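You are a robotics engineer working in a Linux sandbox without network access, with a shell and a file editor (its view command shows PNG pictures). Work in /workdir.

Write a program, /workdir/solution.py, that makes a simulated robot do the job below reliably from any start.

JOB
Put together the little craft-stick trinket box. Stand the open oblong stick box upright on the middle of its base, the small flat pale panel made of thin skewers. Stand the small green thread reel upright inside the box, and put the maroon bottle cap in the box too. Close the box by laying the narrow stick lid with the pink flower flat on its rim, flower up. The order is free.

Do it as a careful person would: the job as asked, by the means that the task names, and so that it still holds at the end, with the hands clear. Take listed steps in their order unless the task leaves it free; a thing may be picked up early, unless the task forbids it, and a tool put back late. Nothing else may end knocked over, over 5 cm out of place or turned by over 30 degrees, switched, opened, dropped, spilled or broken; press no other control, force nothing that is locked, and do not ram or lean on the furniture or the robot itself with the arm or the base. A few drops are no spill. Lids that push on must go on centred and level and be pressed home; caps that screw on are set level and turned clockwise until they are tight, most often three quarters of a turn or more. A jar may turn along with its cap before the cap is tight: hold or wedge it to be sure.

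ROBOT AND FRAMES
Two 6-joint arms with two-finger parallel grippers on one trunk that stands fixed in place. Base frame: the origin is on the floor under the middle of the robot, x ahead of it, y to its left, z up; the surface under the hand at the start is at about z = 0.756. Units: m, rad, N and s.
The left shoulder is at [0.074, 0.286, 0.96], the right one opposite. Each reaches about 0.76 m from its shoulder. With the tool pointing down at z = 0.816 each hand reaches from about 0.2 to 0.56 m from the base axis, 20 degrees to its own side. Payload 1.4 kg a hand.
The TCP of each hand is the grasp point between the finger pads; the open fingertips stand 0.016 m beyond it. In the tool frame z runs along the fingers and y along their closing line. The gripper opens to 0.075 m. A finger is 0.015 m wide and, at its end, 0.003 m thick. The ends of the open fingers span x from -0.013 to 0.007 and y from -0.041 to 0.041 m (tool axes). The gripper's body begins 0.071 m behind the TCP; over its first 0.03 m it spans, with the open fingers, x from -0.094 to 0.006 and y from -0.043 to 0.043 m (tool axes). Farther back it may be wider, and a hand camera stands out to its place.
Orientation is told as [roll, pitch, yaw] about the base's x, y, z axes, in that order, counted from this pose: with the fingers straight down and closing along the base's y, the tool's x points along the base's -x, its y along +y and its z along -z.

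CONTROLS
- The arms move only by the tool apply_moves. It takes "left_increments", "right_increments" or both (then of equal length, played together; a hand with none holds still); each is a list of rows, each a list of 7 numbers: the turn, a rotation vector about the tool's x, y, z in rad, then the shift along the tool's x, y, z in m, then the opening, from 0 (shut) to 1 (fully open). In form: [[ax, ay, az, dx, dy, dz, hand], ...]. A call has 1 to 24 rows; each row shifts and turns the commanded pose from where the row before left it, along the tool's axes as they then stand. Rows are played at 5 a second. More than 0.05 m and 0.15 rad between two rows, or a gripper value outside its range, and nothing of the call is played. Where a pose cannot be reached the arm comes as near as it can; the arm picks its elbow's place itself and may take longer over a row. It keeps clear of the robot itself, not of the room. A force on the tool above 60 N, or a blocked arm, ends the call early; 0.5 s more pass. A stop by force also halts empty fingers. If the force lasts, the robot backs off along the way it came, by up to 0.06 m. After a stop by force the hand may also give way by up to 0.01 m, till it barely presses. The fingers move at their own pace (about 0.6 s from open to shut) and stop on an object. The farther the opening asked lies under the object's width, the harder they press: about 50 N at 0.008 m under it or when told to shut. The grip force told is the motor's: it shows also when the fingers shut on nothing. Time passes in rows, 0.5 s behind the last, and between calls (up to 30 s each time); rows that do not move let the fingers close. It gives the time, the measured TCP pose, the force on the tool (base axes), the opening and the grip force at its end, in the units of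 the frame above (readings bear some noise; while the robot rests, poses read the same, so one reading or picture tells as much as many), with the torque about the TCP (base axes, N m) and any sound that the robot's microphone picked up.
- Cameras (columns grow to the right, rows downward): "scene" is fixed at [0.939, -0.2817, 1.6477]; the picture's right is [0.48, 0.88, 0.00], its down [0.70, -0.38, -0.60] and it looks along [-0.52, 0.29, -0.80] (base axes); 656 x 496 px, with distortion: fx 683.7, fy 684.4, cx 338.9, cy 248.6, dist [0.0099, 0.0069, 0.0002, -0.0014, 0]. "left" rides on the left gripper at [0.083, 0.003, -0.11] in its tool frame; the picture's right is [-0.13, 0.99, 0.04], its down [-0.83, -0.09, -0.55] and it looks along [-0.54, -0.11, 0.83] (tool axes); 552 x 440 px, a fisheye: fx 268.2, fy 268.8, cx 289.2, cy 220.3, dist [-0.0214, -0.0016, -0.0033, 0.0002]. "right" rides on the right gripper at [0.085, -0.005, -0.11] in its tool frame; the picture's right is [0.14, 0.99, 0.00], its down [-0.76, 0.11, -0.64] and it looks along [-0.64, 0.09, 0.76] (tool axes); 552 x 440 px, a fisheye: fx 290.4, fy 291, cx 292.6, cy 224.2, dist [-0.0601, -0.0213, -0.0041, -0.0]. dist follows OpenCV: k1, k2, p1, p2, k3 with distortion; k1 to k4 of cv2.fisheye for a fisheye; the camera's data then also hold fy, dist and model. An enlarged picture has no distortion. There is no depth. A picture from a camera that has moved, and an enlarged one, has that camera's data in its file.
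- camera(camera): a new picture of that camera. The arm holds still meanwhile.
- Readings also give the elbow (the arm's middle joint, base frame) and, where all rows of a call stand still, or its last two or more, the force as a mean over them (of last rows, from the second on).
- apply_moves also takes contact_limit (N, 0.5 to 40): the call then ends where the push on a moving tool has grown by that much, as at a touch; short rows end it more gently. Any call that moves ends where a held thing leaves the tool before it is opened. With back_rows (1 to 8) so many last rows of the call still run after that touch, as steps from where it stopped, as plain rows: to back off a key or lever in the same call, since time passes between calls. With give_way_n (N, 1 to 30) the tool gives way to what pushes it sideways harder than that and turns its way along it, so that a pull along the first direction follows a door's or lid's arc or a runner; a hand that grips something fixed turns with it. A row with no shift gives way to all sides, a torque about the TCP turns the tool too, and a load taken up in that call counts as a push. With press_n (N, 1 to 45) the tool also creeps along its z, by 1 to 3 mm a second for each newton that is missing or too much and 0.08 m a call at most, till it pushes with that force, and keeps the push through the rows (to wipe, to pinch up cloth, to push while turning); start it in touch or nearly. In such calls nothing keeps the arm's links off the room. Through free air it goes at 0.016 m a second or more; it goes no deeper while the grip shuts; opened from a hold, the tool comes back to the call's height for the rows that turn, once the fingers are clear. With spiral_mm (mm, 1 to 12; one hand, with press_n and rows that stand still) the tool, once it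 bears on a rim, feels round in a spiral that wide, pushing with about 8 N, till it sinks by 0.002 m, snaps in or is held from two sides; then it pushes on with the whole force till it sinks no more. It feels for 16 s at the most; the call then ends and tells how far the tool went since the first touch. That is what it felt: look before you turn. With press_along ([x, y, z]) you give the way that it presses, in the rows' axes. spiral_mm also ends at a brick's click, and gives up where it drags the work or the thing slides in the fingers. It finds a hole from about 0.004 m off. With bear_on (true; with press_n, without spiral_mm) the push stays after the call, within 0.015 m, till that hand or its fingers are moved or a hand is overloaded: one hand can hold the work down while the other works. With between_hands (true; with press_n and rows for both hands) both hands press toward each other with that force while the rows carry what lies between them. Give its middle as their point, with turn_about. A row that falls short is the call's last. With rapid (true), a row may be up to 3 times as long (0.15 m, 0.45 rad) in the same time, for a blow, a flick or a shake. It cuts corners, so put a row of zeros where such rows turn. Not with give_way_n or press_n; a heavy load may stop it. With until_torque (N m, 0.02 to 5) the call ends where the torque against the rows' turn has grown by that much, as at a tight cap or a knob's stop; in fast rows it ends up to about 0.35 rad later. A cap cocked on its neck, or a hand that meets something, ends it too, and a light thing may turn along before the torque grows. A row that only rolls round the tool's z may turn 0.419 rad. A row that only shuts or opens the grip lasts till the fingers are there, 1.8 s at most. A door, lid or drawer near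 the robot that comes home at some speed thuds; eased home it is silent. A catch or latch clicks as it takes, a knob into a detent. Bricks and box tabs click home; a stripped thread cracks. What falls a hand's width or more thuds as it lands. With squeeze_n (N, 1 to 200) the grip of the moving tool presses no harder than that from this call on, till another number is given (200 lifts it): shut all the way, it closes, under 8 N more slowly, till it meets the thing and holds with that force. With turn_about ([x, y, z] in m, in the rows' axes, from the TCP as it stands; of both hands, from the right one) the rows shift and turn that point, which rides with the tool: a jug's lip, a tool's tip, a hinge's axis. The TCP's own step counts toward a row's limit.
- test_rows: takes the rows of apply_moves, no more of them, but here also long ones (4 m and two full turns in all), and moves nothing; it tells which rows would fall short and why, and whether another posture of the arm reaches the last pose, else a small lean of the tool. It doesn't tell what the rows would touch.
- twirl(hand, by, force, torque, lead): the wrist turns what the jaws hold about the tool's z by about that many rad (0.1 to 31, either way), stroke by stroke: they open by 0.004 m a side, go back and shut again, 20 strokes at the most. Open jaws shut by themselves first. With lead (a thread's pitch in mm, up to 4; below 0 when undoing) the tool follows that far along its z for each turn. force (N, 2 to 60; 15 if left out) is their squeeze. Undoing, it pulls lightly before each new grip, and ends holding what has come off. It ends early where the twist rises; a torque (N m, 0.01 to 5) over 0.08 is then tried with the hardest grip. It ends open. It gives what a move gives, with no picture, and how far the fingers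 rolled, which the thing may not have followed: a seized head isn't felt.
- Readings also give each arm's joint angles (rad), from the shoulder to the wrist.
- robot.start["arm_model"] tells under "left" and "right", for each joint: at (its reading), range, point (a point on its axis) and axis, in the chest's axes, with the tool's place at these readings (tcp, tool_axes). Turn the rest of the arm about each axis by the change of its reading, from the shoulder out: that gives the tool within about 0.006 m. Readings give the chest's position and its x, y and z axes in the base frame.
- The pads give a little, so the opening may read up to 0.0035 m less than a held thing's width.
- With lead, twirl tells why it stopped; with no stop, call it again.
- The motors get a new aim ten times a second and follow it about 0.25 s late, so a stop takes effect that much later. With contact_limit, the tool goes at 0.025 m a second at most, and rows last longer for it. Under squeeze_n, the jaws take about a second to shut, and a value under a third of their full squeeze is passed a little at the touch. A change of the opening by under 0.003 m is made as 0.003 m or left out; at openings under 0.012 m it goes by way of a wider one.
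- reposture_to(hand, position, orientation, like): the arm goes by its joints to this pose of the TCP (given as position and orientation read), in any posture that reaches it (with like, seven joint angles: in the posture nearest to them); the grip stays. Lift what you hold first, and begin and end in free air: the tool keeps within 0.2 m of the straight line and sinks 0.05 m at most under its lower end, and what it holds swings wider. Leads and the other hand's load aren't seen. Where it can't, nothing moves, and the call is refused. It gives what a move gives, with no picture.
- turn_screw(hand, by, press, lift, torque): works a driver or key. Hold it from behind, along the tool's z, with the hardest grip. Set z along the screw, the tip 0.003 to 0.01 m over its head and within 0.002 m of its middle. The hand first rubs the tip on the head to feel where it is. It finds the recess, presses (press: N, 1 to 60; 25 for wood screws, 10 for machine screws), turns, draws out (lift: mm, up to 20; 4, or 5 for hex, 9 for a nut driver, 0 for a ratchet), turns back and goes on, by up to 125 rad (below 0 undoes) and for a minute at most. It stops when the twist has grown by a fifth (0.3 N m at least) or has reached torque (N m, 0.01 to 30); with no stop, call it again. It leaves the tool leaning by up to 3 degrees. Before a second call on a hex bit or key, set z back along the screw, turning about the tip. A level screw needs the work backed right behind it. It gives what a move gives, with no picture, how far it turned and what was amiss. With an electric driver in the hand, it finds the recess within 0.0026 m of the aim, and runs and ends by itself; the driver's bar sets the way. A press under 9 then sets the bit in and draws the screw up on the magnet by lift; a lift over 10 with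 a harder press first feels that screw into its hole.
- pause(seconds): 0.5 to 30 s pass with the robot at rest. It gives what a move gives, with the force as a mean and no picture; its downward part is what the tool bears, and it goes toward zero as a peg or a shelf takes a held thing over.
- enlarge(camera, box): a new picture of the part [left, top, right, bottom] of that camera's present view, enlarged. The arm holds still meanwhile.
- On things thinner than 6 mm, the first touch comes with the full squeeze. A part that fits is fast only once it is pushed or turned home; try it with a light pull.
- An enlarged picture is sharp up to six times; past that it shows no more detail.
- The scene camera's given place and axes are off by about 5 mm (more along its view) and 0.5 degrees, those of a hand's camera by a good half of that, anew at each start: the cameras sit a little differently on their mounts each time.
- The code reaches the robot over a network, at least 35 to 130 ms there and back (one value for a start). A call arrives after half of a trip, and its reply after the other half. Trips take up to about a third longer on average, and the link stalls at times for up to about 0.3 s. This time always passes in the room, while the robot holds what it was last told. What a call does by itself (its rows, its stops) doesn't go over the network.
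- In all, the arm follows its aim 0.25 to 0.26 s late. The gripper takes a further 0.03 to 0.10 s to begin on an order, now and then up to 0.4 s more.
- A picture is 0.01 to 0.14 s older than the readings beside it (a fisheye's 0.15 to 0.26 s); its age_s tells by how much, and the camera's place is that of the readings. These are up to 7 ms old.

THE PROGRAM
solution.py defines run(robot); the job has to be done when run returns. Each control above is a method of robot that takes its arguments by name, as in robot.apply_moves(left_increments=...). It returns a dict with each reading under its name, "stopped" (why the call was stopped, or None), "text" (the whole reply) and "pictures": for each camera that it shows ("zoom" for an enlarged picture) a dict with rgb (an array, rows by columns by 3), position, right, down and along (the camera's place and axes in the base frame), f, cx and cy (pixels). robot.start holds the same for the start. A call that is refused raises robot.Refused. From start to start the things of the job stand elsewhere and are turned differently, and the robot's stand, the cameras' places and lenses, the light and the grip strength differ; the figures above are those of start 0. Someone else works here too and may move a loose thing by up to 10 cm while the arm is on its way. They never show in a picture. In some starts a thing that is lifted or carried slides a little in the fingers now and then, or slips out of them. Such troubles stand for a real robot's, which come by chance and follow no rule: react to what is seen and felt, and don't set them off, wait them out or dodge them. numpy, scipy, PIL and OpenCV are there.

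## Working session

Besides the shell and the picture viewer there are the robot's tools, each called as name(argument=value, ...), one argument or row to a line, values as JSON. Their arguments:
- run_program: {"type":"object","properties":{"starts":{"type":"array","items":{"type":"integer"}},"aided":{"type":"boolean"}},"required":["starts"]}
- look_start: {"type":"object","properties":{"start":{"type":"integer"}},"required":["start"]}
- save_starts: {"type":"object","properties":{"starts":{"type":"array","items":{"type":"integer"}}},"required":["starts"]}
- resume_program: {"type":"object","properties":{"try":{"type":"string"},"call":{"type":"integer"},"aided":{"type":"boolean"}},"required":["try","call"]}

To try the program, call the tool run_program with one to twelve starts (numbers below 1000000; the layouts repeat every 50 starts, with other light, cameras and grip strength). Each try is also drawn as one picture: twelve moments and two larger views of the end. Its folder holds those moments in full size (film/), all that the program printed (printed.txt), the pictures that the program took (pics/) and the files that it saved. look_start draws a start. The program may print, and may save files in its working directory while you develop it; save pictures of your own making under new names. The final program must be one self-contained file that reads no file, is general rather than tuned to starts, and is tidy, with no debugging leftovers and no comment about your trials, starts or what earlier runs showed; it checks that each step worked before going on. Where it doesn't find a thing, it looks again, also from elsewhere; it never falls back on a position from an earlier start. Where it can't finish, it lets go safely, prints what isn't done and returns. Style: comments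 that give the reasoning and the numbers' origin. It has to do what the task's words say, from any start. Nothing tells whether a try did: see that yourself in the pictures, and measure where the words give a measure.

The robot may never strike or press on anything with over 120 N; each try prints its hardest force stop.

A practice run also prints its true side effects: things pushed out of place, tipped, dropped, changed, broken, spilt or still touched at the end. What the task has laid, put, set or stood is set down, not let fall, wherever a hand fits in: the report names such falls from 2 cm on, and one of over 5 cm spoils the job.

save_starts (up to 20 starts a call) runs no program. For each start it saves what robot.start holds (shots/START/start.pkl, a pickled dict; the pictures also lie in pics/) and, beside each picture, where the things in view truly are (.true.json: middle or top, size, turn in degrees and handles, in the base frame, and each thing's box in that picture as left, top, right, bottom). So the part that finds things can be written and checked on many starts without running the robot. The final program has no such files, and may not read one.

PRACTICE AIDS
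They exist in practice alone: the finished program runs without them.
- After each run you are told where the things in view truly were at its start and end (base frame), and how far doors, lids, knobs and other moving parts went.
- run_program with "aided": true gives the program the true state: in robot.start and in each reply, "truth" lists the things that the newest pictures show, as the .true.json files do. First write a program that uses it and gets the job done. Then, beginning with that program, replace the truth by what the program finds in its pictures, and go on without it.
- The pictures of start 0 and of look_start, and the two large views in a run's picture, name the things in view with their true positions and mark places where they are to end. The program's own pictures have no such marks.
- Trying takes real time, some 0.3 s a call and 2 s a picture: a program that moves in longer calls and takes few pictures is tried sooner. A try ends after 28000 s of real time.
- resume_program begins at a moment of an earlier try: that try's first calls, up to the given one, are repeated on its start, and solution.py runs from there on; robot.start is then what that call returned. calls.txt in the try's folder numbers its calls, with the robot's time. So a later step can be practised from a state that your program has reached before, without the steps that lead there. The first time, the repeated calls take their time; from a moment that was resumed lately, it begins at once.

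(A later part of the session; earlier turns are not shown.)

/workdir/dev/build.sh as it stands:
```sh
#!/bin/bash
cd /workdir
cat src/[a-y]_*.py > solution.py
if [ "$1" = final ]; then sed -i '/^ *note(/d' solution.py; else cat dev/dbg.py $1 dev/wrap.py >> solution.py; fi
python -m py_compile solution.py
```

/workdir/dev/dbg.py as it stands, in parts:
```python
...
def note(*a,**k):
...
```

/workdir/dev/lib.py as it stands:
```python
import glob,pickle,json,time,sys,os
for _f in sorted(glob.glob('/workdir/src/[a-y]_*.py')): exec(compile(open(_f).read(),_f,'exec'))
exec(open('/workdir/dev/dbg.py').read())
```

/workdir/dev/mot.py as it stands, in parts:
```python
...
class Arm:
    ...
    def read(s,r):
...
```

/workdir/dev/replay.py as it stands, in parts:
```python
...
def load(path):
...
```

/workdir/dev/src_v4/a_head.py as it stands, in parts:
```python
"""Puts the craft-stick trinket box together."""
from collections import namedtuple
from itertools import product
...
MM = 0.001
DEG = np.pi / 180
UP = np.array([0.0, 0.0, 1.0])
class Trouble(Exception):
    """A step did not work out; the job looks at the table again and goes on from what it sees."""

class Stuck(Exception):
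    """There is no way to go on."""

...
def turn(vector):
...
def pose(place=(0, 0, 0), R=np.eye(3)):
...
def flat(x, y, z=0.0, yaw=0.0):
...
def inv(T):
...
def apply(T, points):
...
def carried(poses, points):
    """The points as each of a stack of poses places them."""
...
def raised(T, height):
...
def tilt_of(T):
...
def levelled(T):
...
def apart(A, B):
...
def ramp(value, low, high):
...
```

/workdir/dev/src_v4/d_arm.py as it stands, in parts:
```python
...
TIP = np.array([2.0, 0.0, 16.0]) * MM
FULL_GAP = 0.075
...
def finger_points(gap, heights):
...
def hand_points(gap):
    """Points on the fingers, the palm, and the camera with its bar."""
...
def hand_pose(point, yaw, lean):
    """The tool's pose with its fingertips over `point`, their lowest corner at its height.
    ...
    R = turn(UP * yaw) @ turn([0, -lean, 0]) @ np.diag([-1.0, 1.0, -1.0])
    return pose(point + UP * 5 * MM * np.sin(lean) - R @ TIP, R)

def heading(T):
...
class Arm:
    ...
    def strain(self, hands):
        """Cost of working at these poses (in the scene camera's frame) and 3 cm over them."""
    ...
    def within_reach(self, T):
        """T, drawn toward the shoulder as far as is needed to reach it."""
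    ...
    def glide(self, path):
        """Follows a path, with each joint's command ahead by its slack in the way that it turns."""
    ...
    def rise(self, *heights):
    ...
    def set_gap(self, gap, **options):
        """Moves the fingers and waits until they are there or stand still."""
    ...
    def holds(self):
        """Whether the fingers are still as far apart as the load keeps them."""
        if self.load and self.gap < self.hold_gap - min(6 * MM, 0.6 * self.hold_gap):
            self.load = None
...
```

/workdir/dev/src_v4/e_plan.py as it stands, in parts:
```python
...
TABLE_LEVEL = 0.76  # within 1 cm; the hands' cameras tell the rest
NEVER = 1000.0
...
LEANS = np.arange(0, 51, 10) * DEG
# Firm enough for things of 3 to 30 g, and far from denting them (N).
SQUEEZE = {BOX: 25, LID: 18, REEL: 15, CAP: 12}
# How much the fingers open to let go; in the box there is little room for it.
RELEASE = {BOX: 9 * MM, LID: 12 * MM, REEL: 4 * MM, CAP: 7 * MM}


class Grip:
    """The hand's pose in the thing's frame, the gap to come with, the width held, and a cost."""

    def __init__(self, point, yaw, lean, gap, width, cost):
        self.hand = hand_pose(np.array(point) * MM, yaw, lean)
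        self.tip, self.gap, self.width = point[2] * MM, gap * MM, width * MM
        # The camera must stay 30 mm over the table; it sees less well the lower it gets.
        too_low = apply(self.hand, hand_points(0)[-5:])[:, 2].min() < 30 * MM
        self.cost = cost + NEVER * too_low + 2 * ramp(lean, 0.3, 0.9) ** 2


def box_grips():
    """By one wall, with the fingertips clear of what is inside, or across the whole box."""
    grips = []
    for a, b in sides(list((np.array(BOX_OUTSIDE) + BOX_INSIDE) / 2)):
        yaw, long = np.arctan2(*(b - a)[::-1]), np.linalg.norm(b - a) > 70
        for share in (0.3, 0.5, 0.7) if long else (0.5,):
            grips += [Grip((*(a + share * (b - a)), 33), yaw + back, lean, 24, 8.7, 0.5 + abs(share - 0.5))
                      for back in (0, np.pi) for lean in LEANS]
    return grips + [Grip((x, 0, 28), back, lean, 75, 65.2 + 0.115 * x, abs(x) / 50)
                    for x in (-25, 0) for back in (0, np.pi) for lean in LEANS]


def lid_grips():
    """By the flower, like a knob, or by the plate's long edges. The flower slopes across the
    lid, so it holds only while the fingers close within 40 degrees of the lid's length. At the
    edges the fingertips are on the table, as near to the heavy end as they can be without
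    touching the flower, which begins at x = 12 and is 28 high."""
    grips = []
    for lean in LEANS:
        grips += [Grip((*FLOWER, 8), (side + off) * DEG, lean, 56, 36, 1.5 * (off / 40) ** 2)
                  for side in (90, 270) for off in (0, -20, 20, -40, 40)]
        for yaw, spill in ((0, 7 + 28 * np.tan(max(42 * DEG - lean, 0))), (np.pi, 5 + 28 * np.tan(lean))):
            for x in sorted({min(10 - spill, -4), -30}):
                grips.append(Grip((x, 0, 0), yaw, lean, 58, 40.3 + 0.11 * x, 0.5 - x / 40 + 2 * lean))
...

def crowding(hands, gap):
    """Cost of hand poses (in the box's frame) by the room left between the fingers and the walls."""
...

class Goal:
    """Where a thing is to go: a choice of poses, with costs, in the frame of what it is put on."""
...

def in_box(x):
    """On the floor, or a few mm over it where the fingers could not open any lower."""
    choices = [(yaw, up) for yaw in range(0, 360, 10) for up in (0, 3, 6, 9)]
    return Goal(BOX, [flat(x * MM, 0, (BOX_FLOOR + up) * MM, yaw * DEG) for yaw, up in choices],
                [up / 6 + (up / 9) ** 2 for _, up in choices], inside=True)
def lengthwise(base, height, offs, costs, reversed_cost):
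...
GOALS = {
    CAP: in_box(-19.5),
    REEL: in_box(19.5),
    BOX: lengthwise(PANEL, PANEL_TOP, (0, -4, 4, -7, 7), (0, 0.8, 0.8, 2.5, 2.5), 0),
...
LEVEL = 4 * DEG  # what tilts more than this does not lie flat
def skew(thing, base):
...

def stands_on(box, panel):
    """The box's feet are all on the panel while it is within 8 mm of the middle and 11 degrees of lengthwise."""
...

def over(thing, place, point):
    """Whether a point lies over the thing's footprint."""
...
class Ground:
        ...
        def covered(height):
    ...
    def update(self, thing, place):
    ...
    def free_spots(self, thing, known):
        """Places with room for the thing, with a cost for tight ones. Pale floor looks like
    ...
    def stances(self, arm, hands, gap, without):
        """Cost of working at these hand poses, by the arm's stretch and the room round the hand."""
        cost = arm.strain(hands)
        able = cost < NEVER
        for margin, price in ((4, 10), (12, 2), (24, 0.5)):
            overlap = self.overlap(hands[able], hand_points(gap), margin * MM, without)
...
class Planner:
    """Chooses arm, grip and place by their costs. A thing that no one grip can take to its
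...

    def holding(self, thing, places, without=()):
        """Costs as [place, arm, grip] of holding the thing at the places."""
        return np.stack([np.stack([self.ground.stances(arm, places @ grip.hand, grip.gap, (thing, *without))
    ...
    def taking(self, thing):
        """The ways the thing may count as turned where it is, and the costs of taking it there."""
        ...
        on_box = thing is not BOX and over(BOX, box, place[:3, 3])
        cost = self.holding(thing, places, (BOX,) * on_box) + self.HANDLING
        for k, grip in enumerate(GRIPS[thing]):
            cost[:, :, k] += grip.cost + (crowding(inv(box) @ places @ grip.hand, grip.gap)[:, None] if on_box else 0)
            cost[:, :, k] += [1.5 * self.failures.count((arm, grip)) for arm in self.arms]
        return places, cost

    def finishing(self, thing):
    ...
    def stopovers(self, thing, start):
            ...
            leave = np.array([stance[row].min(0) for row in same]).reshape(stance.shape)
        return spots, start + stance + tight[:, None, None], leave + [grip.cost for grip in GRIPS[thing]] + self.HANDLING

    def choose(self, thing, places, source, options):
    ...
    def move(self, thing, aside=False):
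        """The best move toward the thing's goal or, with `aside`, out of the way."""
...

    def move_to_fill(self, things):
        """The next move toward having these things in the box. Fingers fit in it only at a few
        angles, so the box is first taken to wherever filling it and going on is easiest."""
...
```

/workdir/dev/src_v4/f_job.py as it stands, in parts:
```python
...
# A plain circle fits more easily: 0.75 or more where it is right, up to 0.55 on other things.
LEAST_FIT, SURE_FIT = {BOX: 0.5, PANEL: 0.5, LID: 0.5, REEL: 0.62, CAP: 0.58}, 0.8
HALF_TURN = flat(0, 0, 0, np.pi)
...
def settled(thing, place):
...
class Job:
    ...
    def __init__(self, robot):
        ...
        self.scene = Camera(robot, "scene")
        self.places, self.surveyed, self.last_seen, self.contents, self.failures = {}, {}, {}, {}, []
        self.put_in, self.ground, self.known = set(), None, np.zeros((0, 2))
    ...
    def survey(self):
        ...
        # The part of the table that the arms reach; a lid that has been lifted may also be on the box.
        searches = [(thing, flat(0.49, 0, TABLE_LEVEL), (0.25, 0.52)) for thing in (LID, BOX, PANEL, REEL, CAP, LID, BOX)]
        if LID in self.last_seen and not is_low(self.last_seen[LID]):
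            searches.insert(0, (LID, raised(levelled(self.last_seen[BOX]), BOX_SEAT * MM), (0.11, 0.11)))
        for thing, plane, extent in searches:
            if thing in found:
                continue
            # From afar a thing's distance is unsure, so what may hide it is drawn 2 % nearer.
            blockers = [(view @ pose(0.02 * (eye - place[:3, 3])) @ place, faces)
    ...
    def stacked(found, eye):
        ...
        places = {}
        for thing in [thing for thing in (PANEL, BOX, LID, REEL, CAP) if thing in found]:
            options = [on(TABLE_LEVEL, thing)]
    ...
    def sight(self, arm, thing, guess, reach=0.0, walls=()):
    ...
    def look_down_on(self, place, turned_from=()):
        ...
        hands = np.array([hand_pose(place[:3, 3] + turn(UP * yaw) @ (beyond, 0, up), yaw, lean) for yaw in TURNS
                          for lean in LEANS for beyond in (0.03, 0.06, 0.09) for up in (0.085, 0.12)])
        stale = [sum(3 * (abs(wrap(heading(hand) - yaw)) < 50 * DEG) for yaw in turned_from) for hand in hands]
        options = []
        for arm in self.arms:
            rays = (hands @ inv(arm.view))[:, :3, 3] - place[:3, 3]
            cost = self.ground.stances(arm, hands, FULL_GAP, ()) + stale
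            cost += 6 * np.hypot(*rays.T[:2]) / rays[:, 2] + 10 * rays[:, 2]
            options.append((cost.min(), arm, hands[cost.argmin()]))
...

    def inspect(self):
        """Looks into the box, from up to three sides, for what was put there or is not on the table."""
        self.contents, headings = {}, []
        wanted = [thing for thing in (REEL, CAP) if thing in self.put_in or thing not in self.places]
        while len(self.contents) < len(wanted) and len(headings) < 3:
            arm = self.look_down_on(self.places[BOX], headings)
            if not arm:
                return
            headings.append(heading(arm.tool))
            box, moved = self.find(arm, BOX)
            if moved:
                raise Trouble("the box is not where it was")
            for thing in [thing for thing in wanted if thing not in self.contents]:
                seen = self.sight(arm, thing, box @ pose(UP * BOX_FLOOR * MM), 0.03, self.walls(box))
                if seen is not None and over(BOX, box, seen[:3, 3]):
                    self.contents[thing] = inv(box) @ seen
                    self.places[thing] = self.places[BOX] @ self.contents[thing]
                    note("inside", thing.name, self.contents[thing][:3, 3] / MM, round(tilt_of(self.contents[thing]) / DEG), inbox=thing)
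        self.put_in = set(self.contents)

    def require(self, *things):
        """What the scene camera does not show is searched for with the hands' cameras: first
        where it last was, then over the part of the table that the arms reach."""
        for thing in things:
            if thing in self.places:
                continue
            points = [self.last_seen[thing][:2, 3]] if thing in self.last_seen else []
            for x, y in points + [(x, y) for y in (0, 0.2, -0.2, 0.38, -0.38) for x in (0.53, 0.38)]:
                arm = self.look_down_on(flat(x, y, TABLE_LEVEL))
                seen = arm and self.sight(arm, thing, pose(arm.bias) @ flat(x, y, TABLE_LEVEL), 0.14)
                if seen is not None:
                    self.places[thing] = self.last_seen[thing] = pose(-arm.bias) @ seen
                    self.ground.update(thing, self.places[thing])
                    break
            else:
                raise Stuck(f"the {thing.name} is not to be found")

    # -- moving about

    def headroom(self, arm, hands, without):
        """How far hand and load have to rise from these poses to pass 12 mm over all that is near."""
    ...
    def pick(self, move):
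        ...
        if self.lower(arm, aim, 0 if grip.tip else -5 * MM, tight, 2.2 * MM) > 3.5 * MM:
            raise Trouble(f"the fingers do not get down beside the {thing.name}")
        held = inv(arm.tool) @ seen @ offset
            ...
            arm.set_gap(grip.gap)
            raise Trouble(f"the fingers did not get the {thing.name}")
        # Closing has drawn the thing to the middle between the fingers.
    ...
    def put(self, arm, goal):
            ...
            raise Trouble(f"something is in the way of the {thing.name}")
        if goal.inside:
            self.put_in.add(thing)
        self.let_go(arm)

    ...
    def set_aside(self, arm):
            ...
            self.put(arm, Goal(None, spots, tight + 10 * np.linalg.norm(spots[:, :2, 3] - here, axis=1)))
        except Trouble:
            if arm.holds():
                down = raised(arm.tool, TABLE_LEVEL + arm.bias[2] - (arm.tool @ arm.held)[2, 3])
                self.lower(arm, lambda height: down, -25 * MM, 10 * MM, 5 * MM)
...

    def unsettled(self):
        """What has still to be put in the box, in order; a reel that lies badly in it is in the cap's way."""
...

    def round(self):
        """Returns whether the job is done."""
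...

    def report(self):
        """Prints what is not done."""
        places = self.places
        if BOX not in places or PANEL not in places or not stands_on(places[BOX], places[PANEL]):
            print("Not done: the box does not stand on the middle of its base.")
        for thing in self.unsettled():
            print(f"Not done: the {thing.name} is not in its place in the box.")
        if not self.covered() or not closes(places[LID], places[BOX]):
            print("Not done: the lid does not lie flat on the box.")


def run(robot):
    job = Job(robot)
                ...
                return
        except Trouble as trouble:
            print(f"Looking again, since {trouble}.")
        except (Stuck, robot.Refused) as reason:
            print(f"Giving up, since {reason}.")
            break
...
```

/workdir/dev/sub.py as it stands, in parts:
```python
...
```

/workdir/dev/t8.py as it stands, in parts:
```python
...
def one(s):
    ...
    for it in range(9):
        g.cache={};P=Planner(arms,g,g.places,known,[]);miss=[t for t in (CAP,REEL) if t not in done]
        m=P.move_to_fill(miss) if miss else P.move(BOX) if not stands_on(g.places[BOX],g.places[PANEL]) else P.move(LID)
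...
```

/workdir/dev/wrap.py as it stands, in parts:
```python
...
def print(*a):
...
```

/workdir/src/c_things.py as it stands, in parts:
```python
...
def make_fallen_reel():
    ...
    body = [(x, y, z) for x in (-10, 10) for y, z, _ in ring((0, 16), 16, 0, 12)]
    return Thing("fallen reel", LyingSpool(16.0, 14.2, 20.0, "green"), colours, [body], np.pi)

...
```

View /workdir/dev/a.png

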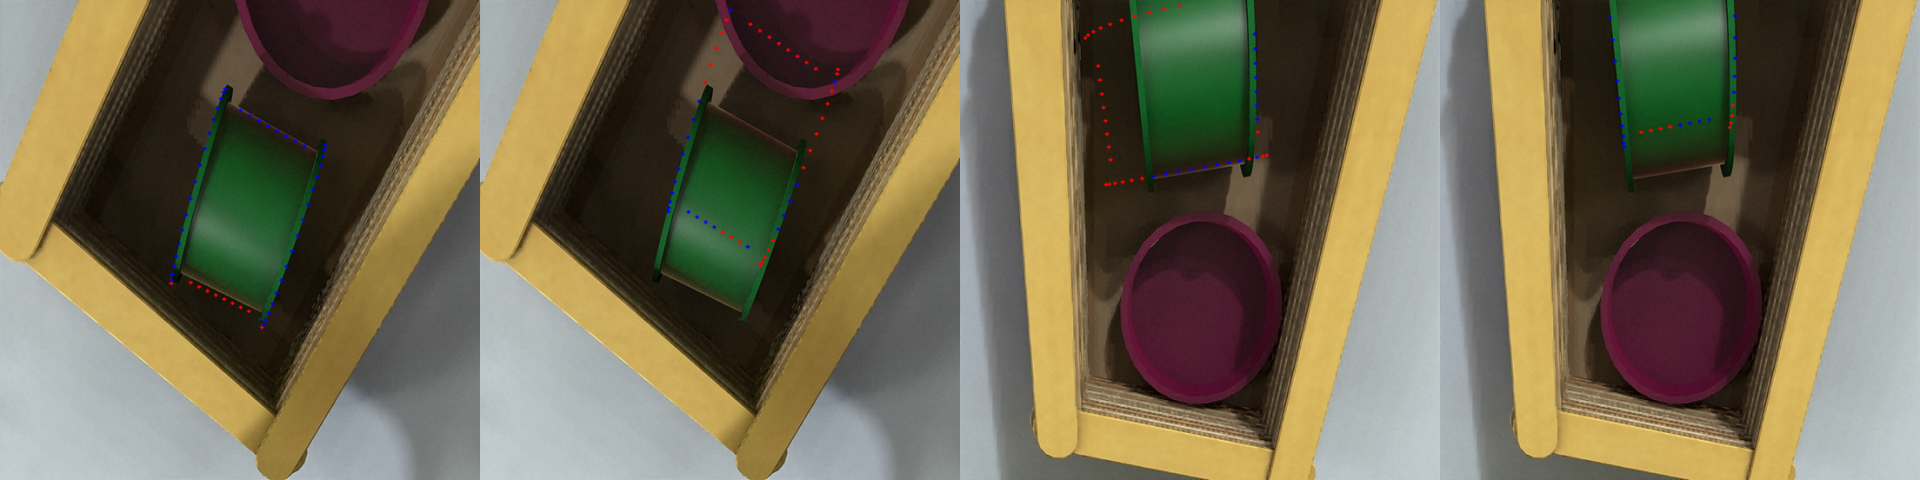

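```bash
cd /workdir && cat > /tmp/e2.py <<'E'
exec(open('/workdir/dev/sub.py').read())
sub('c_things',('LyingSpool(16.0, 14.2, 20.0, "green")','LyingSpool(16.0, 13.7, 20.0, "green")'))
sub('a_head',('''class Stuck(Exception):''','''class Misgrip(Trouble):
    """The thing is where it should be, but this kind of grip does not get it."""


class Stuck(Exception):'''))
sub('d_arm',
("point + UP * 5 * MM * np.sin(lean) - R @ TIP","point + UP * 5 * MM * abs(np.sin(lean)) - R @ TIP"),
("self.gap < self.hold_gap - min(6 * MM, 0.6 * self.hold_gap):","self.gap < max(self.hold_gap - 6 * MM, 0.3 * MM):"))
between('e_plan','# Firm enough for things','def crowding(','''# Firm enough for things of 3 to 30 g, and far from denting them (N).
SQUEEZE = {BOX: 25, LID: 18, REEL: 15, FALLEN_REEL: 15, CAP: 12}
# How much the fingers open to let go; in the box there is little room for it.
RELEASE = {BOX: 9 * MM, LID: 12 * MM, REEL: 4 * MM, FALLEN_REEL: 16 * MM, CAP: 7 * MM}


class Grip:
    """The hand's pose in the thing's frame, the gap to come with, the width held, and a cost."""

    def __init__(self, kind, point, yaw, lean, gap, width, cost):
        self.kind, self.hand = kind, hand_pose(np.array(point) * MM, yaw, lean)
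        self.tip, self.gap, self.width = point[2] * MM, gap * MM, width * MM
        # The more the hand leans, the less well its camera sees the table.
        self.cost = cost + 2 * ramp(abs(lean), 0.3, 0.9) ** 2


def box_grips():
    """By one wall, with the fingertips clear of what is inside, or across the whole box."""
    grips = []
    for a, b in sides(list((np.array(BOX_OUTSIDE) + BOX_INSIDE) / 2)):
        yaw, long = np.arctan2(*(b - a)[::-1]), np.linalg.norm(b - a) > 70
        for share in (0.3, 0.5, 0.7) if long else (0.5,):
            grips += [Grip("wall", (*(a + share * (b - a)), 33), yaw + back, lean, 24, 8.7, 0.5 + abs(share - 0.5))
                      for back in (0, np.pi) for lean in LEANS]
    return grips + [Grip("across", (x, 0, 28), back, lean, 75, 65.2 + 0.115 * x, abs(x) / 50)
                    for x in (-25, 0) for back in (0, np.pi) for lean in LEANS]


def lid_grips():
    """By the flower, like a knob, or by the plate's long edges. The flower slopes across the
    lid, so it holds only while the fingers close within 40 degrees of the lid's length. At the
    edges the fingertips are on the table, as near to the heavy end as they can be without
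    touching the flower, which begins at x = 12 and is 28 high."""
    grips = []
    for lean in LEANS:
        grips += [Grip("flower", (*FLOWER, 8), (side + off) * DEG, lean, 56, 36, 1.5 * (off / 40) ** 2)
                  for side in (90, 270) for off in (0, -20, 20, -40, 40)]
        for yaw, spill in ((0, 7 + 28 * np.tan(max(42 * DEG - lean, 0))), (np.pi, 5 + 28 * np.tan(lean))):
            for x in sorted({min(10 - spill, -4), -30}):
                grips.append(Grip("edges", (x, 0, 0), yaw, lean, 58, 40.3 + 0.11 * x, 0.5 - x / 40 + 2 * lean))
    return grips


def fallen_reel_grips():
    """Round its middle, so that a change of lean tips it up, or by the top of its flanges."""
    leans = np.arange(-30, 41, 10) * DEG
    return ([Grip("round", (0, 0, 12), back, lean, gap, 30, cost)
             for back in (0, np.pi) for lean in leans for gap, cost in ((48, 0), (35, 3))]
            + [Grip("flanges", (0, 0, 23), side * DEG, lean, gap, 19.5, cost)
               for side in (90, 270) for lean in leans for gap, cost in ((34, 0), (26, 1))])


GRIPS = {
    BOX: box_grips(),
    LID: lid_grips(),
    FALLEN_REEL: fallen_reel_grips(),
    # The box is too narrow for whole fingers, so the reel is held by its top 7 mm (with a narrow
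    # gap to take it from the box), and the cap by its wall unless it lies upside down.
    REEL: [Grip("round", (0, 0, 13), 0, lean, gap, 31.5, cost) for lean in LEANS for gap, cost in ((48, 0), (38, 2))],
    CAP: [Grip("wall", (0, side * 16.5, 3), 0, lean, 16, 3.3, 0) for lean in LEANS for side in (-1, 1)]
    + [Grip("round", (0, 0, 6), 0, lean, 50, 34, 2) for lean in LEANS],
}


''')
between('e_plan','def crowding(','class Goal:','''def crowding(hands, gap, give=0.0):
    """Cost of hand poses (in the box's frame) by the room left between the fingers and the
    walls. With `give`, fingers may nudge the light box aside by that much."""
    points = carried(hands, finger_points(gap, range(0, 48, 2)))
    room = -(points @ BOX_WELL[:, :3].T + BOX_WELL[:, 3]).max(-1)
    room = np.where(points[..., 2] < BOX_TOP * MM, room, 1).min(-1)
    return ramp(room, 4 * MM, 0) ** 2 + 2 * (1 - room / (1.2 * MM)).clip(0) + NEVER * (room < -give)


''')
sub('e_plan',
('''def in_box(x):
    """On the floor, or a few mm over it where the fingers could not open any lower."""
    choices = [(yaw, up) for yaw in range(0, 360, 10) for up in (0, 3, 6, 9)]
''','''def in_box(x, most):
    """On the floor, or some mm over it where the fingers could not open any lower."""
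    choices = [(yaw, up) for yaw in range(0, 360, 10) for up in range(0, most + 1, 3)]
'''),
("in_box(-19.5)","in_box(-19.5, 30)"),("in_box(19.5)","in_box(19.5, 9)"),
('''        cost = arm.strain(hands)
        able = cost < NEVER
''','''        # Palm and camera stay 25 mm over the table, and the fingers close along a level line.
        lowest = (hands[..., 2, :3] @ hand_points(gap)[-9:].T).min(-1) + hands[..., 2, 3]
        cost = arm.strain(hands) + NEVER * ((lowest < TABLE_LEVEL + 25 * MM) | (np.abs(hands[..., 2, 1]) > 0.5))
        able = cost < NEVER
'''),
('''        cost = self.holding(thing, places, (BOX,) * on_box) + self.HANDLING
        for k, grip in enumerate(GRIPS[thing]):
            cost[:, :, k] += grip.cost + (crowding(inv(box) @ places @ grip.hand, grip.gap)[:, None] if on_box else 0)
            cost[:, :, k] += [1.5 * self.failures.count((arm, grip)) for arm in self.arms]
        return places, cost
''','''        cost = self.holding(thing, places, (BOX,) * on_box) + self.handling(thing)
        for k, grip in enumerate(GRIPS[thing] if on_box else ()):
            cost[:, :, k] += crowding(inv(box) @ places @ grip.hand, grip.gap, 8 * MM)[:, None]
        return places, cost
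'''),
('''    def holding(self, thing, places, without=()):
''','''    def handling(self, thing):
        """Costs as [arm, grip] of a pick and put. A move that has failed is soon varied, and a
        kind of grip that has failed is given up after two tries."""
        return np.array([[self.HANDLING + grip.cost + 0.4 * self.failures[arm, grip] ** 2
                          + 6 * self.failures[thing, grip.kind] ** 2 for grip in GRIPS[thing]] for arm in self.arms])

    def holding(self, thing, places, without=()):
'''),
("leave + [grip.cost for grip in GRIPS[thing]] + self.HANDLING","leave + self.handling(thing)"),
('''    def move_to_fill(self, things):
''','''    def move_to_stand_up(self):
        """A fallen reel is set down on the edge of one flange, tipped so far (over 32 degrees)
        that it comes to stand. Where there is no room for that grip it is first laid down elsewhere."""
        places, source = self.taking(FALLEN_REEL)
        spots, tight = self.ground.free_spots(FALLEN_REEL, self.known)
        tight = 2 * tight + 3 * np.linalg.norm(spots[:, :2, 3] - places[0, :2, 3], axis=1)
        few, options = np.argsort(tight)[:1000], [(NEVER, source[0], None)]
        for angle, extra in ((0, 2 * self.HANDLING), (-60, 0), (60, 0), (-50, 1.5), (50, 1.5)):
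            tipped = pose(R=turn((0, angle * DEG, 0))) @ pose(-UP * 16 * MM)
            ends = spots[few] @ raised(tipped, -apply(tipped, FALLEN_REEL.corners)[:, 2].min())
            there = source[0] + self.holding(FALLEN_REEL, ends) + tight[few, None, None] + extra
            options += [(cost.min(), cost, Goal(None, [end])) for cost, end in zip(there, ends)]
        return self.choose(FALLEN_REEL, places, source, options)

    def move_to_fill(self, things):
'''))
between('e_plan','def stands_on(','def over(','''def stands_on(box, panel, ease=1.0):
    """The box's feet are all on the panel while it is within 1 cm of the middle and 14 degrees of lengthwise."""
    return apart(box, panel) < ease * 8 * MM and skew(box, panel) < ease * 11 * DEG and tilt_of(box) < LEVEL


def closes(lid, box, ease=1.0):
    """The lid overlaps each short rim stick by 11 mm, so within 7 to 9 mm of the middle it lies safely."""
    return apart(lid, box) < ease * 7 * MM and skew(lid, box) < ease * 10 * DEG and tilt_of(lid) < 1.5 * LEVEL


''')
sub('a_head',("from collections import namedtuple","from collections import Counter, namedtuple"))
sub('f_job',
("REEL: 0.62, CAP: 0.58}","REEL: 0.62, FALLEN_REEL: 0.6, CAP: 0.58}"),
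("self.places, self.surveyed, self.last_seen, self.contents, self.failures = {}, {}, {}, {}, []",
 "self.places, self.surveyed, self.last_seen, self.contents = {}, {}, {}, {}\n        self.failures, self.seatings = Counter(), Counter()"),
("""        searches = [(thing, flat(0.49, 0, TABLE_LEVEL), (0.25, 0.52)) for thing in (LID, BOX, PANEL, REEL, CAP, LID, BOX)]
""","""        searches = [(thing, flat(0.49, 0, TABLE_LEVEL), (0.25, 0.52))
                    for thing in (LID, BOX, PANEL, REEL, CAP, LID, BOX, FALLEN_REEL)]
"""),
("            if thing in found:\n                continue\n","            if thing in found or thing is FALLEN_REEL and (REEL in found or REEL in self.contents):\n                continue\n"),
("for thing in (PANEL, BOX, LID, REEL, CAP) if thing in found","for thing in (PANEL, BOX, LID, REEL, FALLEN_REEL, CAP) if thing in found"),
('''                          for lean in LEANS for beyond in (0.03, 0.06, 0.09) for up in (0.085, 0.12)])
''','''                          for lean in LEANS for beyond in (0, 0.03, 0.06, 0.09) for up in (0.085, 0.12, 0.16)])
        rim = apply(levelled(place), np.array(ring((0, 0), 50, BOX_TOP, 12)) * MM)
'''),
('''            rays = (hands @ inv(arm.view))[:, :3, 3] - place[:3, 3]
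            cost = self.ground.stances(arm, hands, FULL_GAP, ()) + stale
''','''            rays, lens = (hands @ inv(arm.view))[:, :3, 3] - place[:3, 3], arm.camera.lens
            framed = lens.shows(lens.project(carried(arm.view @ np.linalg.inv(hands), rim)), 20).mean(-1)
            cost = self.ground.stances(arm, hands, FULL_GAP, ()) + stale + 15 * (1 - framed)
'''),
('''raise Trouble(f"the fingers do not get down''','''raise Misgrip(f"the fingers do not get down'''),
('''raise Trouble(f"the fingers did not get the''','''raise Misgrip(f"the fingers did not get the'''),
('''        if goal.inside:
            self.put_in.add(thing)
''','''        self.seatings[thing] += bool(base)
        if goal.inside:
            self.put_in.add(thing)
'''),
('''        except Trouble:
            self.failures.append((move.arm, move.grip))
''','''        except Trouble as trouble:
            self.failures[move.arm, move.grip] += 1
            self.failures[move.thing, move.grip.kind] += isinstance(trouble, Misgrip)
'''),
)
between('f_job','    def inspect(self):','    # -- moving about','''    def inspect(self):
        """Looks into the box, from up to three sides, for what was put there or is not on the table."""
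        before, self.contents, headings = self.contents, {}, []
        outside = [thing for thing, place in self.places.items() if not over(BOX, self.places[BOX], place[:3, 3])]
        wanted = [thing for thing in (REEL, CAP) if thing in self.put_in or not set(forms(thing)) & set(outside)]
        while wanted and len(headings) < 3:
            arm = self.look_down_on(self.places[BOX], headings)
            if not arm:
                break
            headings.append(heading(arm.tool))
            box, moved = self.find(arm, BOX)
            if moved:
                self.contents = before
                raise Trouble("the box is not where it was")
            for thing, form in [(thing, form) for thing in wanted for form in forms(thing)]:
                seen = self.sight(arm, form, box @ pose(UP * BOX_FLOOR * MM), 0.03, self.walls(box)) if thing in wanted else None
                if seen is not None and over(BOX, box, seen[:3, 3]):
                    self.contents[form] = inv(box) @ seen
                    wanted.remove(thing)
                    note("inside", form.name, self.contents[form][:3, 3] / MM, round(tilt_of(self.contents[form]) / DEG), inbox=thing)
        # A cap that was seen in the box before, and is not on the table, is hidden by the reel.
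        if wanted == [CAP] and self.contents and CAP in before and CAP not in outside:
            self.contents[CAP] = before[CAP]
        self.places.update({thing: self.places[BOX] @ place for thing, place in self.contents.items()})
        self.put_in = set(self.contents)

    def require(self, thing):
        """What the scene camera does not show is searched for with the hands' cameras: first
        where it last was, then over the part of the table that the arms reach."""
        if set(forms(thing)) & set(self.places):
            return
        points = [self.last_seen[thing][:2, 3]] if thing in self.last_seen else []
        for x, y in points + [(x, y) for y in (0, 0.2, -0.2, 0.38, -0.38) for x in (0.53, 0.38)]:
            arm = self.look_down_on(flat(x, y, TABLE_LEVEL))
            for form in forms(thing) if arm else ():
                seen = self.sight(arm, form, pose(arm.bias) @ flat(x, y, TABLE_LEVEL), 0.14)
                if seen is not None:
                    self.places[form] = self.last_seen[form] = pose(-arm.bias) @ seen
                    self.ground.update(form, self.places[form])
                    return
        raise Stuck(f"the {thing.name} is not to be found")

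''')
between('f_job','    def unsettled(self):','    def round(self):','''    def ease(self, thing):
        """The limits widen by up to 30 % for a thing that has been seated again, and for a closed
        box, so that a reading near them does not undo good work over and over."""
        return 1 + 0.3 * ramp(self.seatings[thing] + 2 * (thing is BOX and self.covered()), 1, 3)

    def box_seated(self):
        return BOX in self.places and PANEL in self.places and stands_on(self.places[BOX], self.places[PANEL], self.ease(BOX))

    def box_closed(self):
        return self.covered() and closes(self.places[LID], self.places[BOX], self.ease(LID))

    def unsettled(self):
        """What has still to be put in the box, in order. Beside a reel that stands well, the cap
        may lie as it likes, as long as it stays under the lid."""
        good = {thing for thing, place in self.contents.items() if settled(thing, place)}
        if REEL in good and CAP in self.contents and apply(self.contents[CAP], CAP.corners)[:, 2].max() < (BOX_SEAT - 3) * MM:
            return []
        return [thing for thing in (CAP, REEL) if thing not in good]

    def next_move(self):
        """The next move, or None when all is done."""
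        self.require(BOX)
        self.require(PANEL)
        planner = Planner(self.arms, self.ground, self.places, self.known, self.failures)
        if self.covered():
            if not self.box_seated() or self.unsettled():
                return planner.move(LID, aside=True)
            return None if self.box_closed() else planner.move(LID)
        if tilt_of(self.places[BOX]) > LEVEL:
            return planner.move(BOX)
        self.inspect()
        things = self.unsettled()
        for thing in things:
            self.require(thing)
        if REEL in things and REEL not in self.places:
            return planner.move_to_stand_up()
        if REEL in things and REEL in self.contents:
            return planner.move(REEL, aside=CAP in things)
        if things:
            return planner.move_to_fill(things)
        if not self.box_seated():
            return planner.move(BOX)
        self.require(LID)
        return planner.move(LID)

''')
between('f_job','    def report(self):','def run(robot):','''    def report(self):
        """Prints what is not done."""
        if not self.box_seated():
            print("Not done: the box does not stand on the middle of its base.")
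        for thing in self.unsettled():
            print(f"Not done: the {thing.name} is not in its place in the box.")
        if not self.box_closed():
            print("Not done: the lid does not lie flat on the box.")


''')
E
python /tmp/e2.py && sed -i 's/known,\[\])/known,Counter())/' dev/t8.py && time OFF=1 OMP_NUM_THREADS=1 QUIET=1 python dev/t8.py $(seq 0 29)
```

```text
 0|box>s R20o 0.0+0.0|cap>b L20 0.0+0.0|reel>b L20 0.0+1.1^3|box>p L40 0.0+0.0|lid>b R40f 0.5+0.0 24s
 1|box>s R20 0.1+0.0|cap>b L30 0.0+0.9^3|reel>b L30 0.0+1.3^3|box>p L30 0.0+0.0|lid>b R40f 0.2+0.0 24s
 2|box>s R10o 0.0+0.0|cap>b L20 0.0+0.0|reel>b L20 0.0+1.1^3|box>p L30o 0.0+0.0|lid>b R30f 0.0+0.5 24s
 3|box>p R40o 0.0+0.0|cap>b L20 0.0+0.4|reel>s L40 0.0+0.0|reel>b R30 0.0+1.2^3|lid>b R30f 0.0+1.1 21s
 4|box>p R30o 0.0+0.0|cap>b L30 0.0+0.5|reel>b L30 0.0+2.6^3|lid>b L40f 0.0+0.5 24s
 5|box>p R30 0.0+0.0|cap>b L30 0.0+0.8^3|reel>b R40 0.5+2.8^9|lid>b R10 0.0+0.0 22s
 6|box>s R30o 0.0+0.0|cap>b L20 0.0+0.4|reel>b L30 0.0+1.2^3|box>p R40 0.0+0.0|lid>b R40f 0.0+0.0 22s
 7|box>s R0o 0.0+0.0|cap>b L40 0.0+1.0^3|reel>b L30 0.0+1.2^3|box>p R30o 0.0+0.0|lid>b R30 0.1+0.0 21s
 8|box>p L30o 0.1+0.0|cap>b L20 0.0+0.0|reel>b L20 0.0+3.0^9|lid>b L20f 0.0+0.0 18s
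 9|box>s R0 0.0+0.0|cap>b L20 0.0+0.0|reel>b L30 0.0+1.2^3|box>p R30 0.0+0.0|lid>b R30f 0.0+0.2 23s
10|cap>s L20 0.0+0.0|cap>b R30 0.0+0.5|reel>b R30 0.0+1.2^3|box>p R30o 0.0+0.0|lid>b R30f 0.0+0.0 19s
11|box>p R40 0.0+0.2|cap>b L20 0.0+0.4|reel>b L30 0.0+3.9^6|lid>b R40f 0.5+0.8 19s
12|box>p L30 0.0+0.0|cap>b L20 0.0+0.0|reel>b L20 0.0+3.0^9|lid>b L10f 0.0+0.5 20s
13|box>p R20o 1.1+0.1|cap>b R40 0.0+1.0^3|reel>b R30 0.1+1.2^3|lid>b R0f 0.0+0.3 16s
14|cap>b R40 0.0+1.0^3|reel>b R40 0.0+2.8^9|box>p R20o 0.0+0.0|lid>b R20f 0.0+0.0 13s
15|box>s R30 0.0+0.0|cap>b L20 0.0+0.0|reel>b L20 0.0+1.1^3|box>p L40o 0.0+0.0|lid>b R40f 0.0+0.6 21s
16|box>s R0 0.0+0.0|cap>b L30 0.0+1.1^3|reel>b R30 0.0+1.2^3|box>p R30o 0.0+0.0|lid>b R20f 0.2+0.0 22s
17|box>p R30 0.0+0.0|cap>b L20 0.0+0.0|reel>b L20 0.0+1.1^3|lid>b R20f 0.5+0.1 10s
18|box>s R10o 0.0+0.0|cap>b L20 0.0+0.0|reel>b L30 0.0+1.2^3|box>p R40o 0.0+0.3|lid>b R40 0.0+0.8 22s
19|box>p R50o 0.0+0.0|cap>b L20 0.0+0.0|reel>b L20 0.0+1.7^3|lid>b L20f 0.0+0.5 10s
20|cap>b R40 2.3+1.1^3|reel>b R20 0.0+1.2^3|box>p R40o 0.0+0.2|lid>b R40 0.0+0.7 12s
21|box>p R30 0.0+0.0|cap>b L40 0.0+1.1^3|reel>b L30 0.0+2.3^3|lid>b R30f 0.0+0.0 23s
22|box>p R0o 0.0+0.0|cap>b R20 0.5+0.0|reel>b R30 0.0+1.2^3|lid>b R0 0.0+0.0 10s
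23|box>s R30o 0.0+0.0|cap>b L40 0.0+1.6^3|reel>b L30 0.0+1.7^3|box>p R30 0.0+0.3|lid>b R40f 0.0+0.0 19s
24|box>p R20 0.5+0.1|cap>b R40 0.6+1.0^3|reel>b R30 0.0+1.6^3|lid>b R30f 1.2+0.0 17s
25|box>s R20o 0.0+0.0|cap>b L20 0.0+0.0|reel>b L30 0.0+1.5^3|box>p R30o 0.0+0.1|lid>b R40f 0.0+0.2 25s
26|box>p L40o 0.9+0.0|cap>b L20 0.0+0.0|reel>b L30 0.0+1.3^3|lid>b L20f 0.4+0.0 10s
27|cap>b R30 0.8+0.5|reel>b R30 0.0+1.2^3|box>p R20o 0.0+0.0|lid>b R10f 0.0+0.0 14s
28|box>p L50 0.0+0.3|cap>b L20 0.0+0.1|reel>b L30 0.0+1.2^3|lid>b L30f 0.0+0.5 9s
29|cap>b R40 0.8+1.0^3|reel>b R20 0.0+1.1^3|box>p R0o 0.0+0.0|lid>b R0f 0.5+0.0 13s
real	4m47.959s
user	9m9.107s
sys	0m8.105s
```

```bash
cd /workdir && cat > dev/exp9.py <<'E'
# dev only: lets one thing go on purpose near its goal, to try the recoveries
_lower=Job.lower;_run0=run;DROP={}
def lower(self,arm,aim,end,tight,tolerance):
    if arm.load is DROP.get('thing') and arm.load and end>-0.01:
        DROP.pop('thing');g=DROP['rng'];a=g.uniform(0,6.28);r=g.uniform(*{REEL:(16,30),CAP:(10,30),LID:(12,40),BOX:(15,45)}[arm.load])*MM
        arm.glide([arm.within_reach(pose((k*r*np.cos(a),k*r*np.sin(a),0))@arm.tool) for k in (.5,1)]);arm.set_gap(arm.gap+14*MM)
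        note('PRINT Looking DROP',arm.load.name);arm.load=None;arm.rise(.02,.04)
        raise Trouble('dropped on purpose')
    return _lower(self,arm,aim,end,tight,tolerance)
Job.lower=lower
def run(robot):
    DROP['rng']=np.random.default_rng(int(abs(robot.start['left_position'][0])*1e5)+SEED);DROP['thing']=WHICH[DROP['rng'].integers(len(WHICH))]
    _run0(robot)
E
(echo "WHICH=[REEL];SEED=0"; cat dev/exp9.py) > /tmp/x.py; dev/build.sh /tmp/x.py
```

```text
(no output)
```

run_program(
  starts=[0,1,2,3],
  aided=true,
)

```text
start 0: the program ran to its end; ended at 593 s after 707 calls; force stops 0; side effects: none; picture: runs/026_start0/film.png
truly, at the start (base frame, m): stick box middle [0.518, -0.142, 0.779], turned -9.0 degrees; middle of the skewer panel, across the skewers top [0.555, -0.019, 0.763], turned -154.0 degrees; green thread reel middle [0.405, 0.151, 0.766], turned 107.0 degrees; stick box top [0.518, -0.145, 0.765], turned -5.0 degrees; maroon bottle cap middle [0.538, 0.262, 0.762], turned -120.0 degrees; flower lid middle [0.381, -0.241, 0.769], turned 95.0 degrees; peg lever middle [0.443, 0.069, 0.767], turned to -0.0 degrees (shut 0.0, open 16.0); clamping peg middle [0.444, 0.075, 0.76], turned -96.0 degrees; skewer panel middle [0.555, -0.019, 0.76], turned -154.0 degrees
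truly, at the end (base frame, m): stick box middle [0.554, -0.019, 0.786], turned 109.0 degrees; middle of the skewer panel, across the skewers top [0.555, -0.019, 0.763], turned -154.0 degrees; green thread reel middle [0.546, 0.002, 0.782], turned -102.0 degrees; stick box top [0.556, -0.018, 0.772], turned 113.0 degrees; maroon bottle cap middle [0.566, -0.037, 0.778], turned -92.0 degrees; flower lid middle [0.56, -0.014, 0.821], turned 117.0 degrees
truly, parts that move: peg lever turns from 0 (shut) to 16 (open) degrees: -0 at the start, -0 to -0 on the way, -0 at the end
The trinket box is put together.

start 1: the program ran to its end; ended at 481 s after 614 calls; force stops 0; side effects: none; picture: runs/026_start1/film.png
truly, at the start (base frame, m): stick box middle [0.593, -0.148, 0.784], turned 143.0 degrees; middle of the skewer panel, across the skewers top [0.534, 0.031, 0.768], turned 166.0 degrees; green thread reel middle [0.55, 0.158, 0.771], turned -18.0 degrees; stick box top [0.594, -0.146, 0.77], turned 147.0 degrees; maroon bottle cap middle [0.454, 0.258, 0.767], turned -11.0 degrees; flower lid middle [0.433, -0.229, 0.774], turned 100.0 degrees; peg lever middle [0.434, 0.081, 0.772], turned to -0.0 degrees (shut 0.0, open 16.0); clamping peg middle [0.433, 0.087, 0.764], turned -85.0 degrees; skewer panel middle [0.534, 0.031, 0.764], turned 166.0 degrees
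truly, at the end (base frame, m): stick box middle [0.533, 0.035, 0.791], turned 69.0 degrees; middle of the skewer panel, across the skewers top [0.535, 0.032, 0.768], turned 166.0 degrees; green thread reel middle [0.541, 0.055, 0.787], turned -139.0 degrees; stick box top [0.536, 0.034, 0.777], turned 73.0 degrees; maroon bottle cap middle [0.531, 0.013, 0.783], turned -57.0 degrees; flower lid middle [0.537, 0.037, 0.826], turned 77.0 degrees; cotton rag middle [0.449, 0.771, 0.762], its own corners [[0.281, 0.877, 0.762], [0.337, 0.622, 0.763], [0.597, 0.673, 0.762], [0.542, 0.926, 0.763]], 100% lying open
truly, parts that move: peg lever turns from 0 (shut) to 16 (open) degrees: -0 at the start, -0 to -0 on the way, -0 at the end
The trinket box is put together.

start 2: the program ran to its end; ended at 628 s after 797 calls; force stops 0; side effects: none; picture: runs/026_start2/film.png
truly, at the start (base frame, m): stick box middle [0.508, -0.21, 0.79], turned -155.0 degrees; middle of the skewer panel, across the skewers top [0.521, -0.023, 0.775], turned -154.0 degrees; green thread reel middle [0.582, 0.158, 0.778], turned 87.0 degrees; stick box top [0.506, -0.208, 0.777], turned -151.0 degrees; maroon bottle cap middle [0.354, 0.205, 0.774], turned -97.0 degrees; flower lid middle [0.38, -0.126, 0.781], turned 126.0 degrees; peg lever middle [0.436, 0.154, 0.779], turned to -0.0 degrees (shut 0.0, open 16.0); clamping peg middle [0.436, 0.161, 0.771], turned -90.0 degrees; skewer panel middle [0.521, -0.023, 0.771], turned -154.0 degrees
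truly, at the end (base frame, m): stick box middle [0.524, -0.021, 0.797], turned -71.0 degrees; green thread reel middle [0.529, -0.042, 0.794], turned -112.0 degrees; stick box top [0.522, -0.022, 0.784], turned -66.0 degrees; maroon bottle cap middle [0.516, -0.005, 0.79], turned -103.0 degrees; flower lid middle [0.522, -0.019, 0.833], turned 118.0 degrees
truly, parts that move: peg lever turns from 0 (shut) to 16 (open) degrees: -0 at the start, -0 to -0 on the way, -0 at the end
The trinket box is put together.

start 3: the program ran to its end; ended at 803 s after 1089 calls; force stops 0; side effects: reel green tipped; picture: runs/026_start3/film.png
truly, at the start (base frame, m): stick box middle [0.598, -0.145, 0.787], turned -128.0 degrees; middle of the skewer panel, across the skewers top [0.489, -0.009, 0.772], turned -13.0 degrees; green thread reel middle [0.493, 0.164, 0.775], turned 42.0 degrees; stick box top [0.596, -0.144, 0.774], turned -124.0 degrees; maroon bottle cap middle [0.399, 0.294, 0.771], turned -178.0 degrees; flower lid middle [0.482, -0.222, 0.778], turned 77.0 degrees; peg lever middle [0.447, 0.095, 0.775], turned to -0.0 degrees (shut 0.0, open 16.0); clamping peg middle [0.447, 0.102, 0.768], turned -84.0 degrees; skewer panel middle [0.489, -0.009, 0.768], turned -13.0 degrees
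truly, at the end (base frame, m): stick box middle [0.494, -0.009, 0.794], turned -109.0 degrees; middle of the skewer panel, across the skewers top [0.486, -0.009, 0.772], turned -13.0 degrees; green thread reel middle [0.486, -0.028, 0.791], turned -99.0 degrees; stick box top [0.492, -0.009, 0.781], turned -105.0 degrees; maroon bottle cap middle [0.499, 0.012, 0.787], turned 158.0 degrees; flower lid middle [0.49, -0.008, 0.83], turned -102.0 degrees; cotton rag middle [0.408, 0.749, 0.765], its own corners [[0.238, 0.851, 0.766], [0.3, 0.598, 0.767], [0.559, 0.654, 0.765], [0.498, 0.906, 0.767]], 100% lying open
truly, parts that move: peg lever turns from 0 (shut) to 16 (open) degrees: -0 at the start, -0 to -0 on the way, -0 at the end
The trinket box is put together.
```

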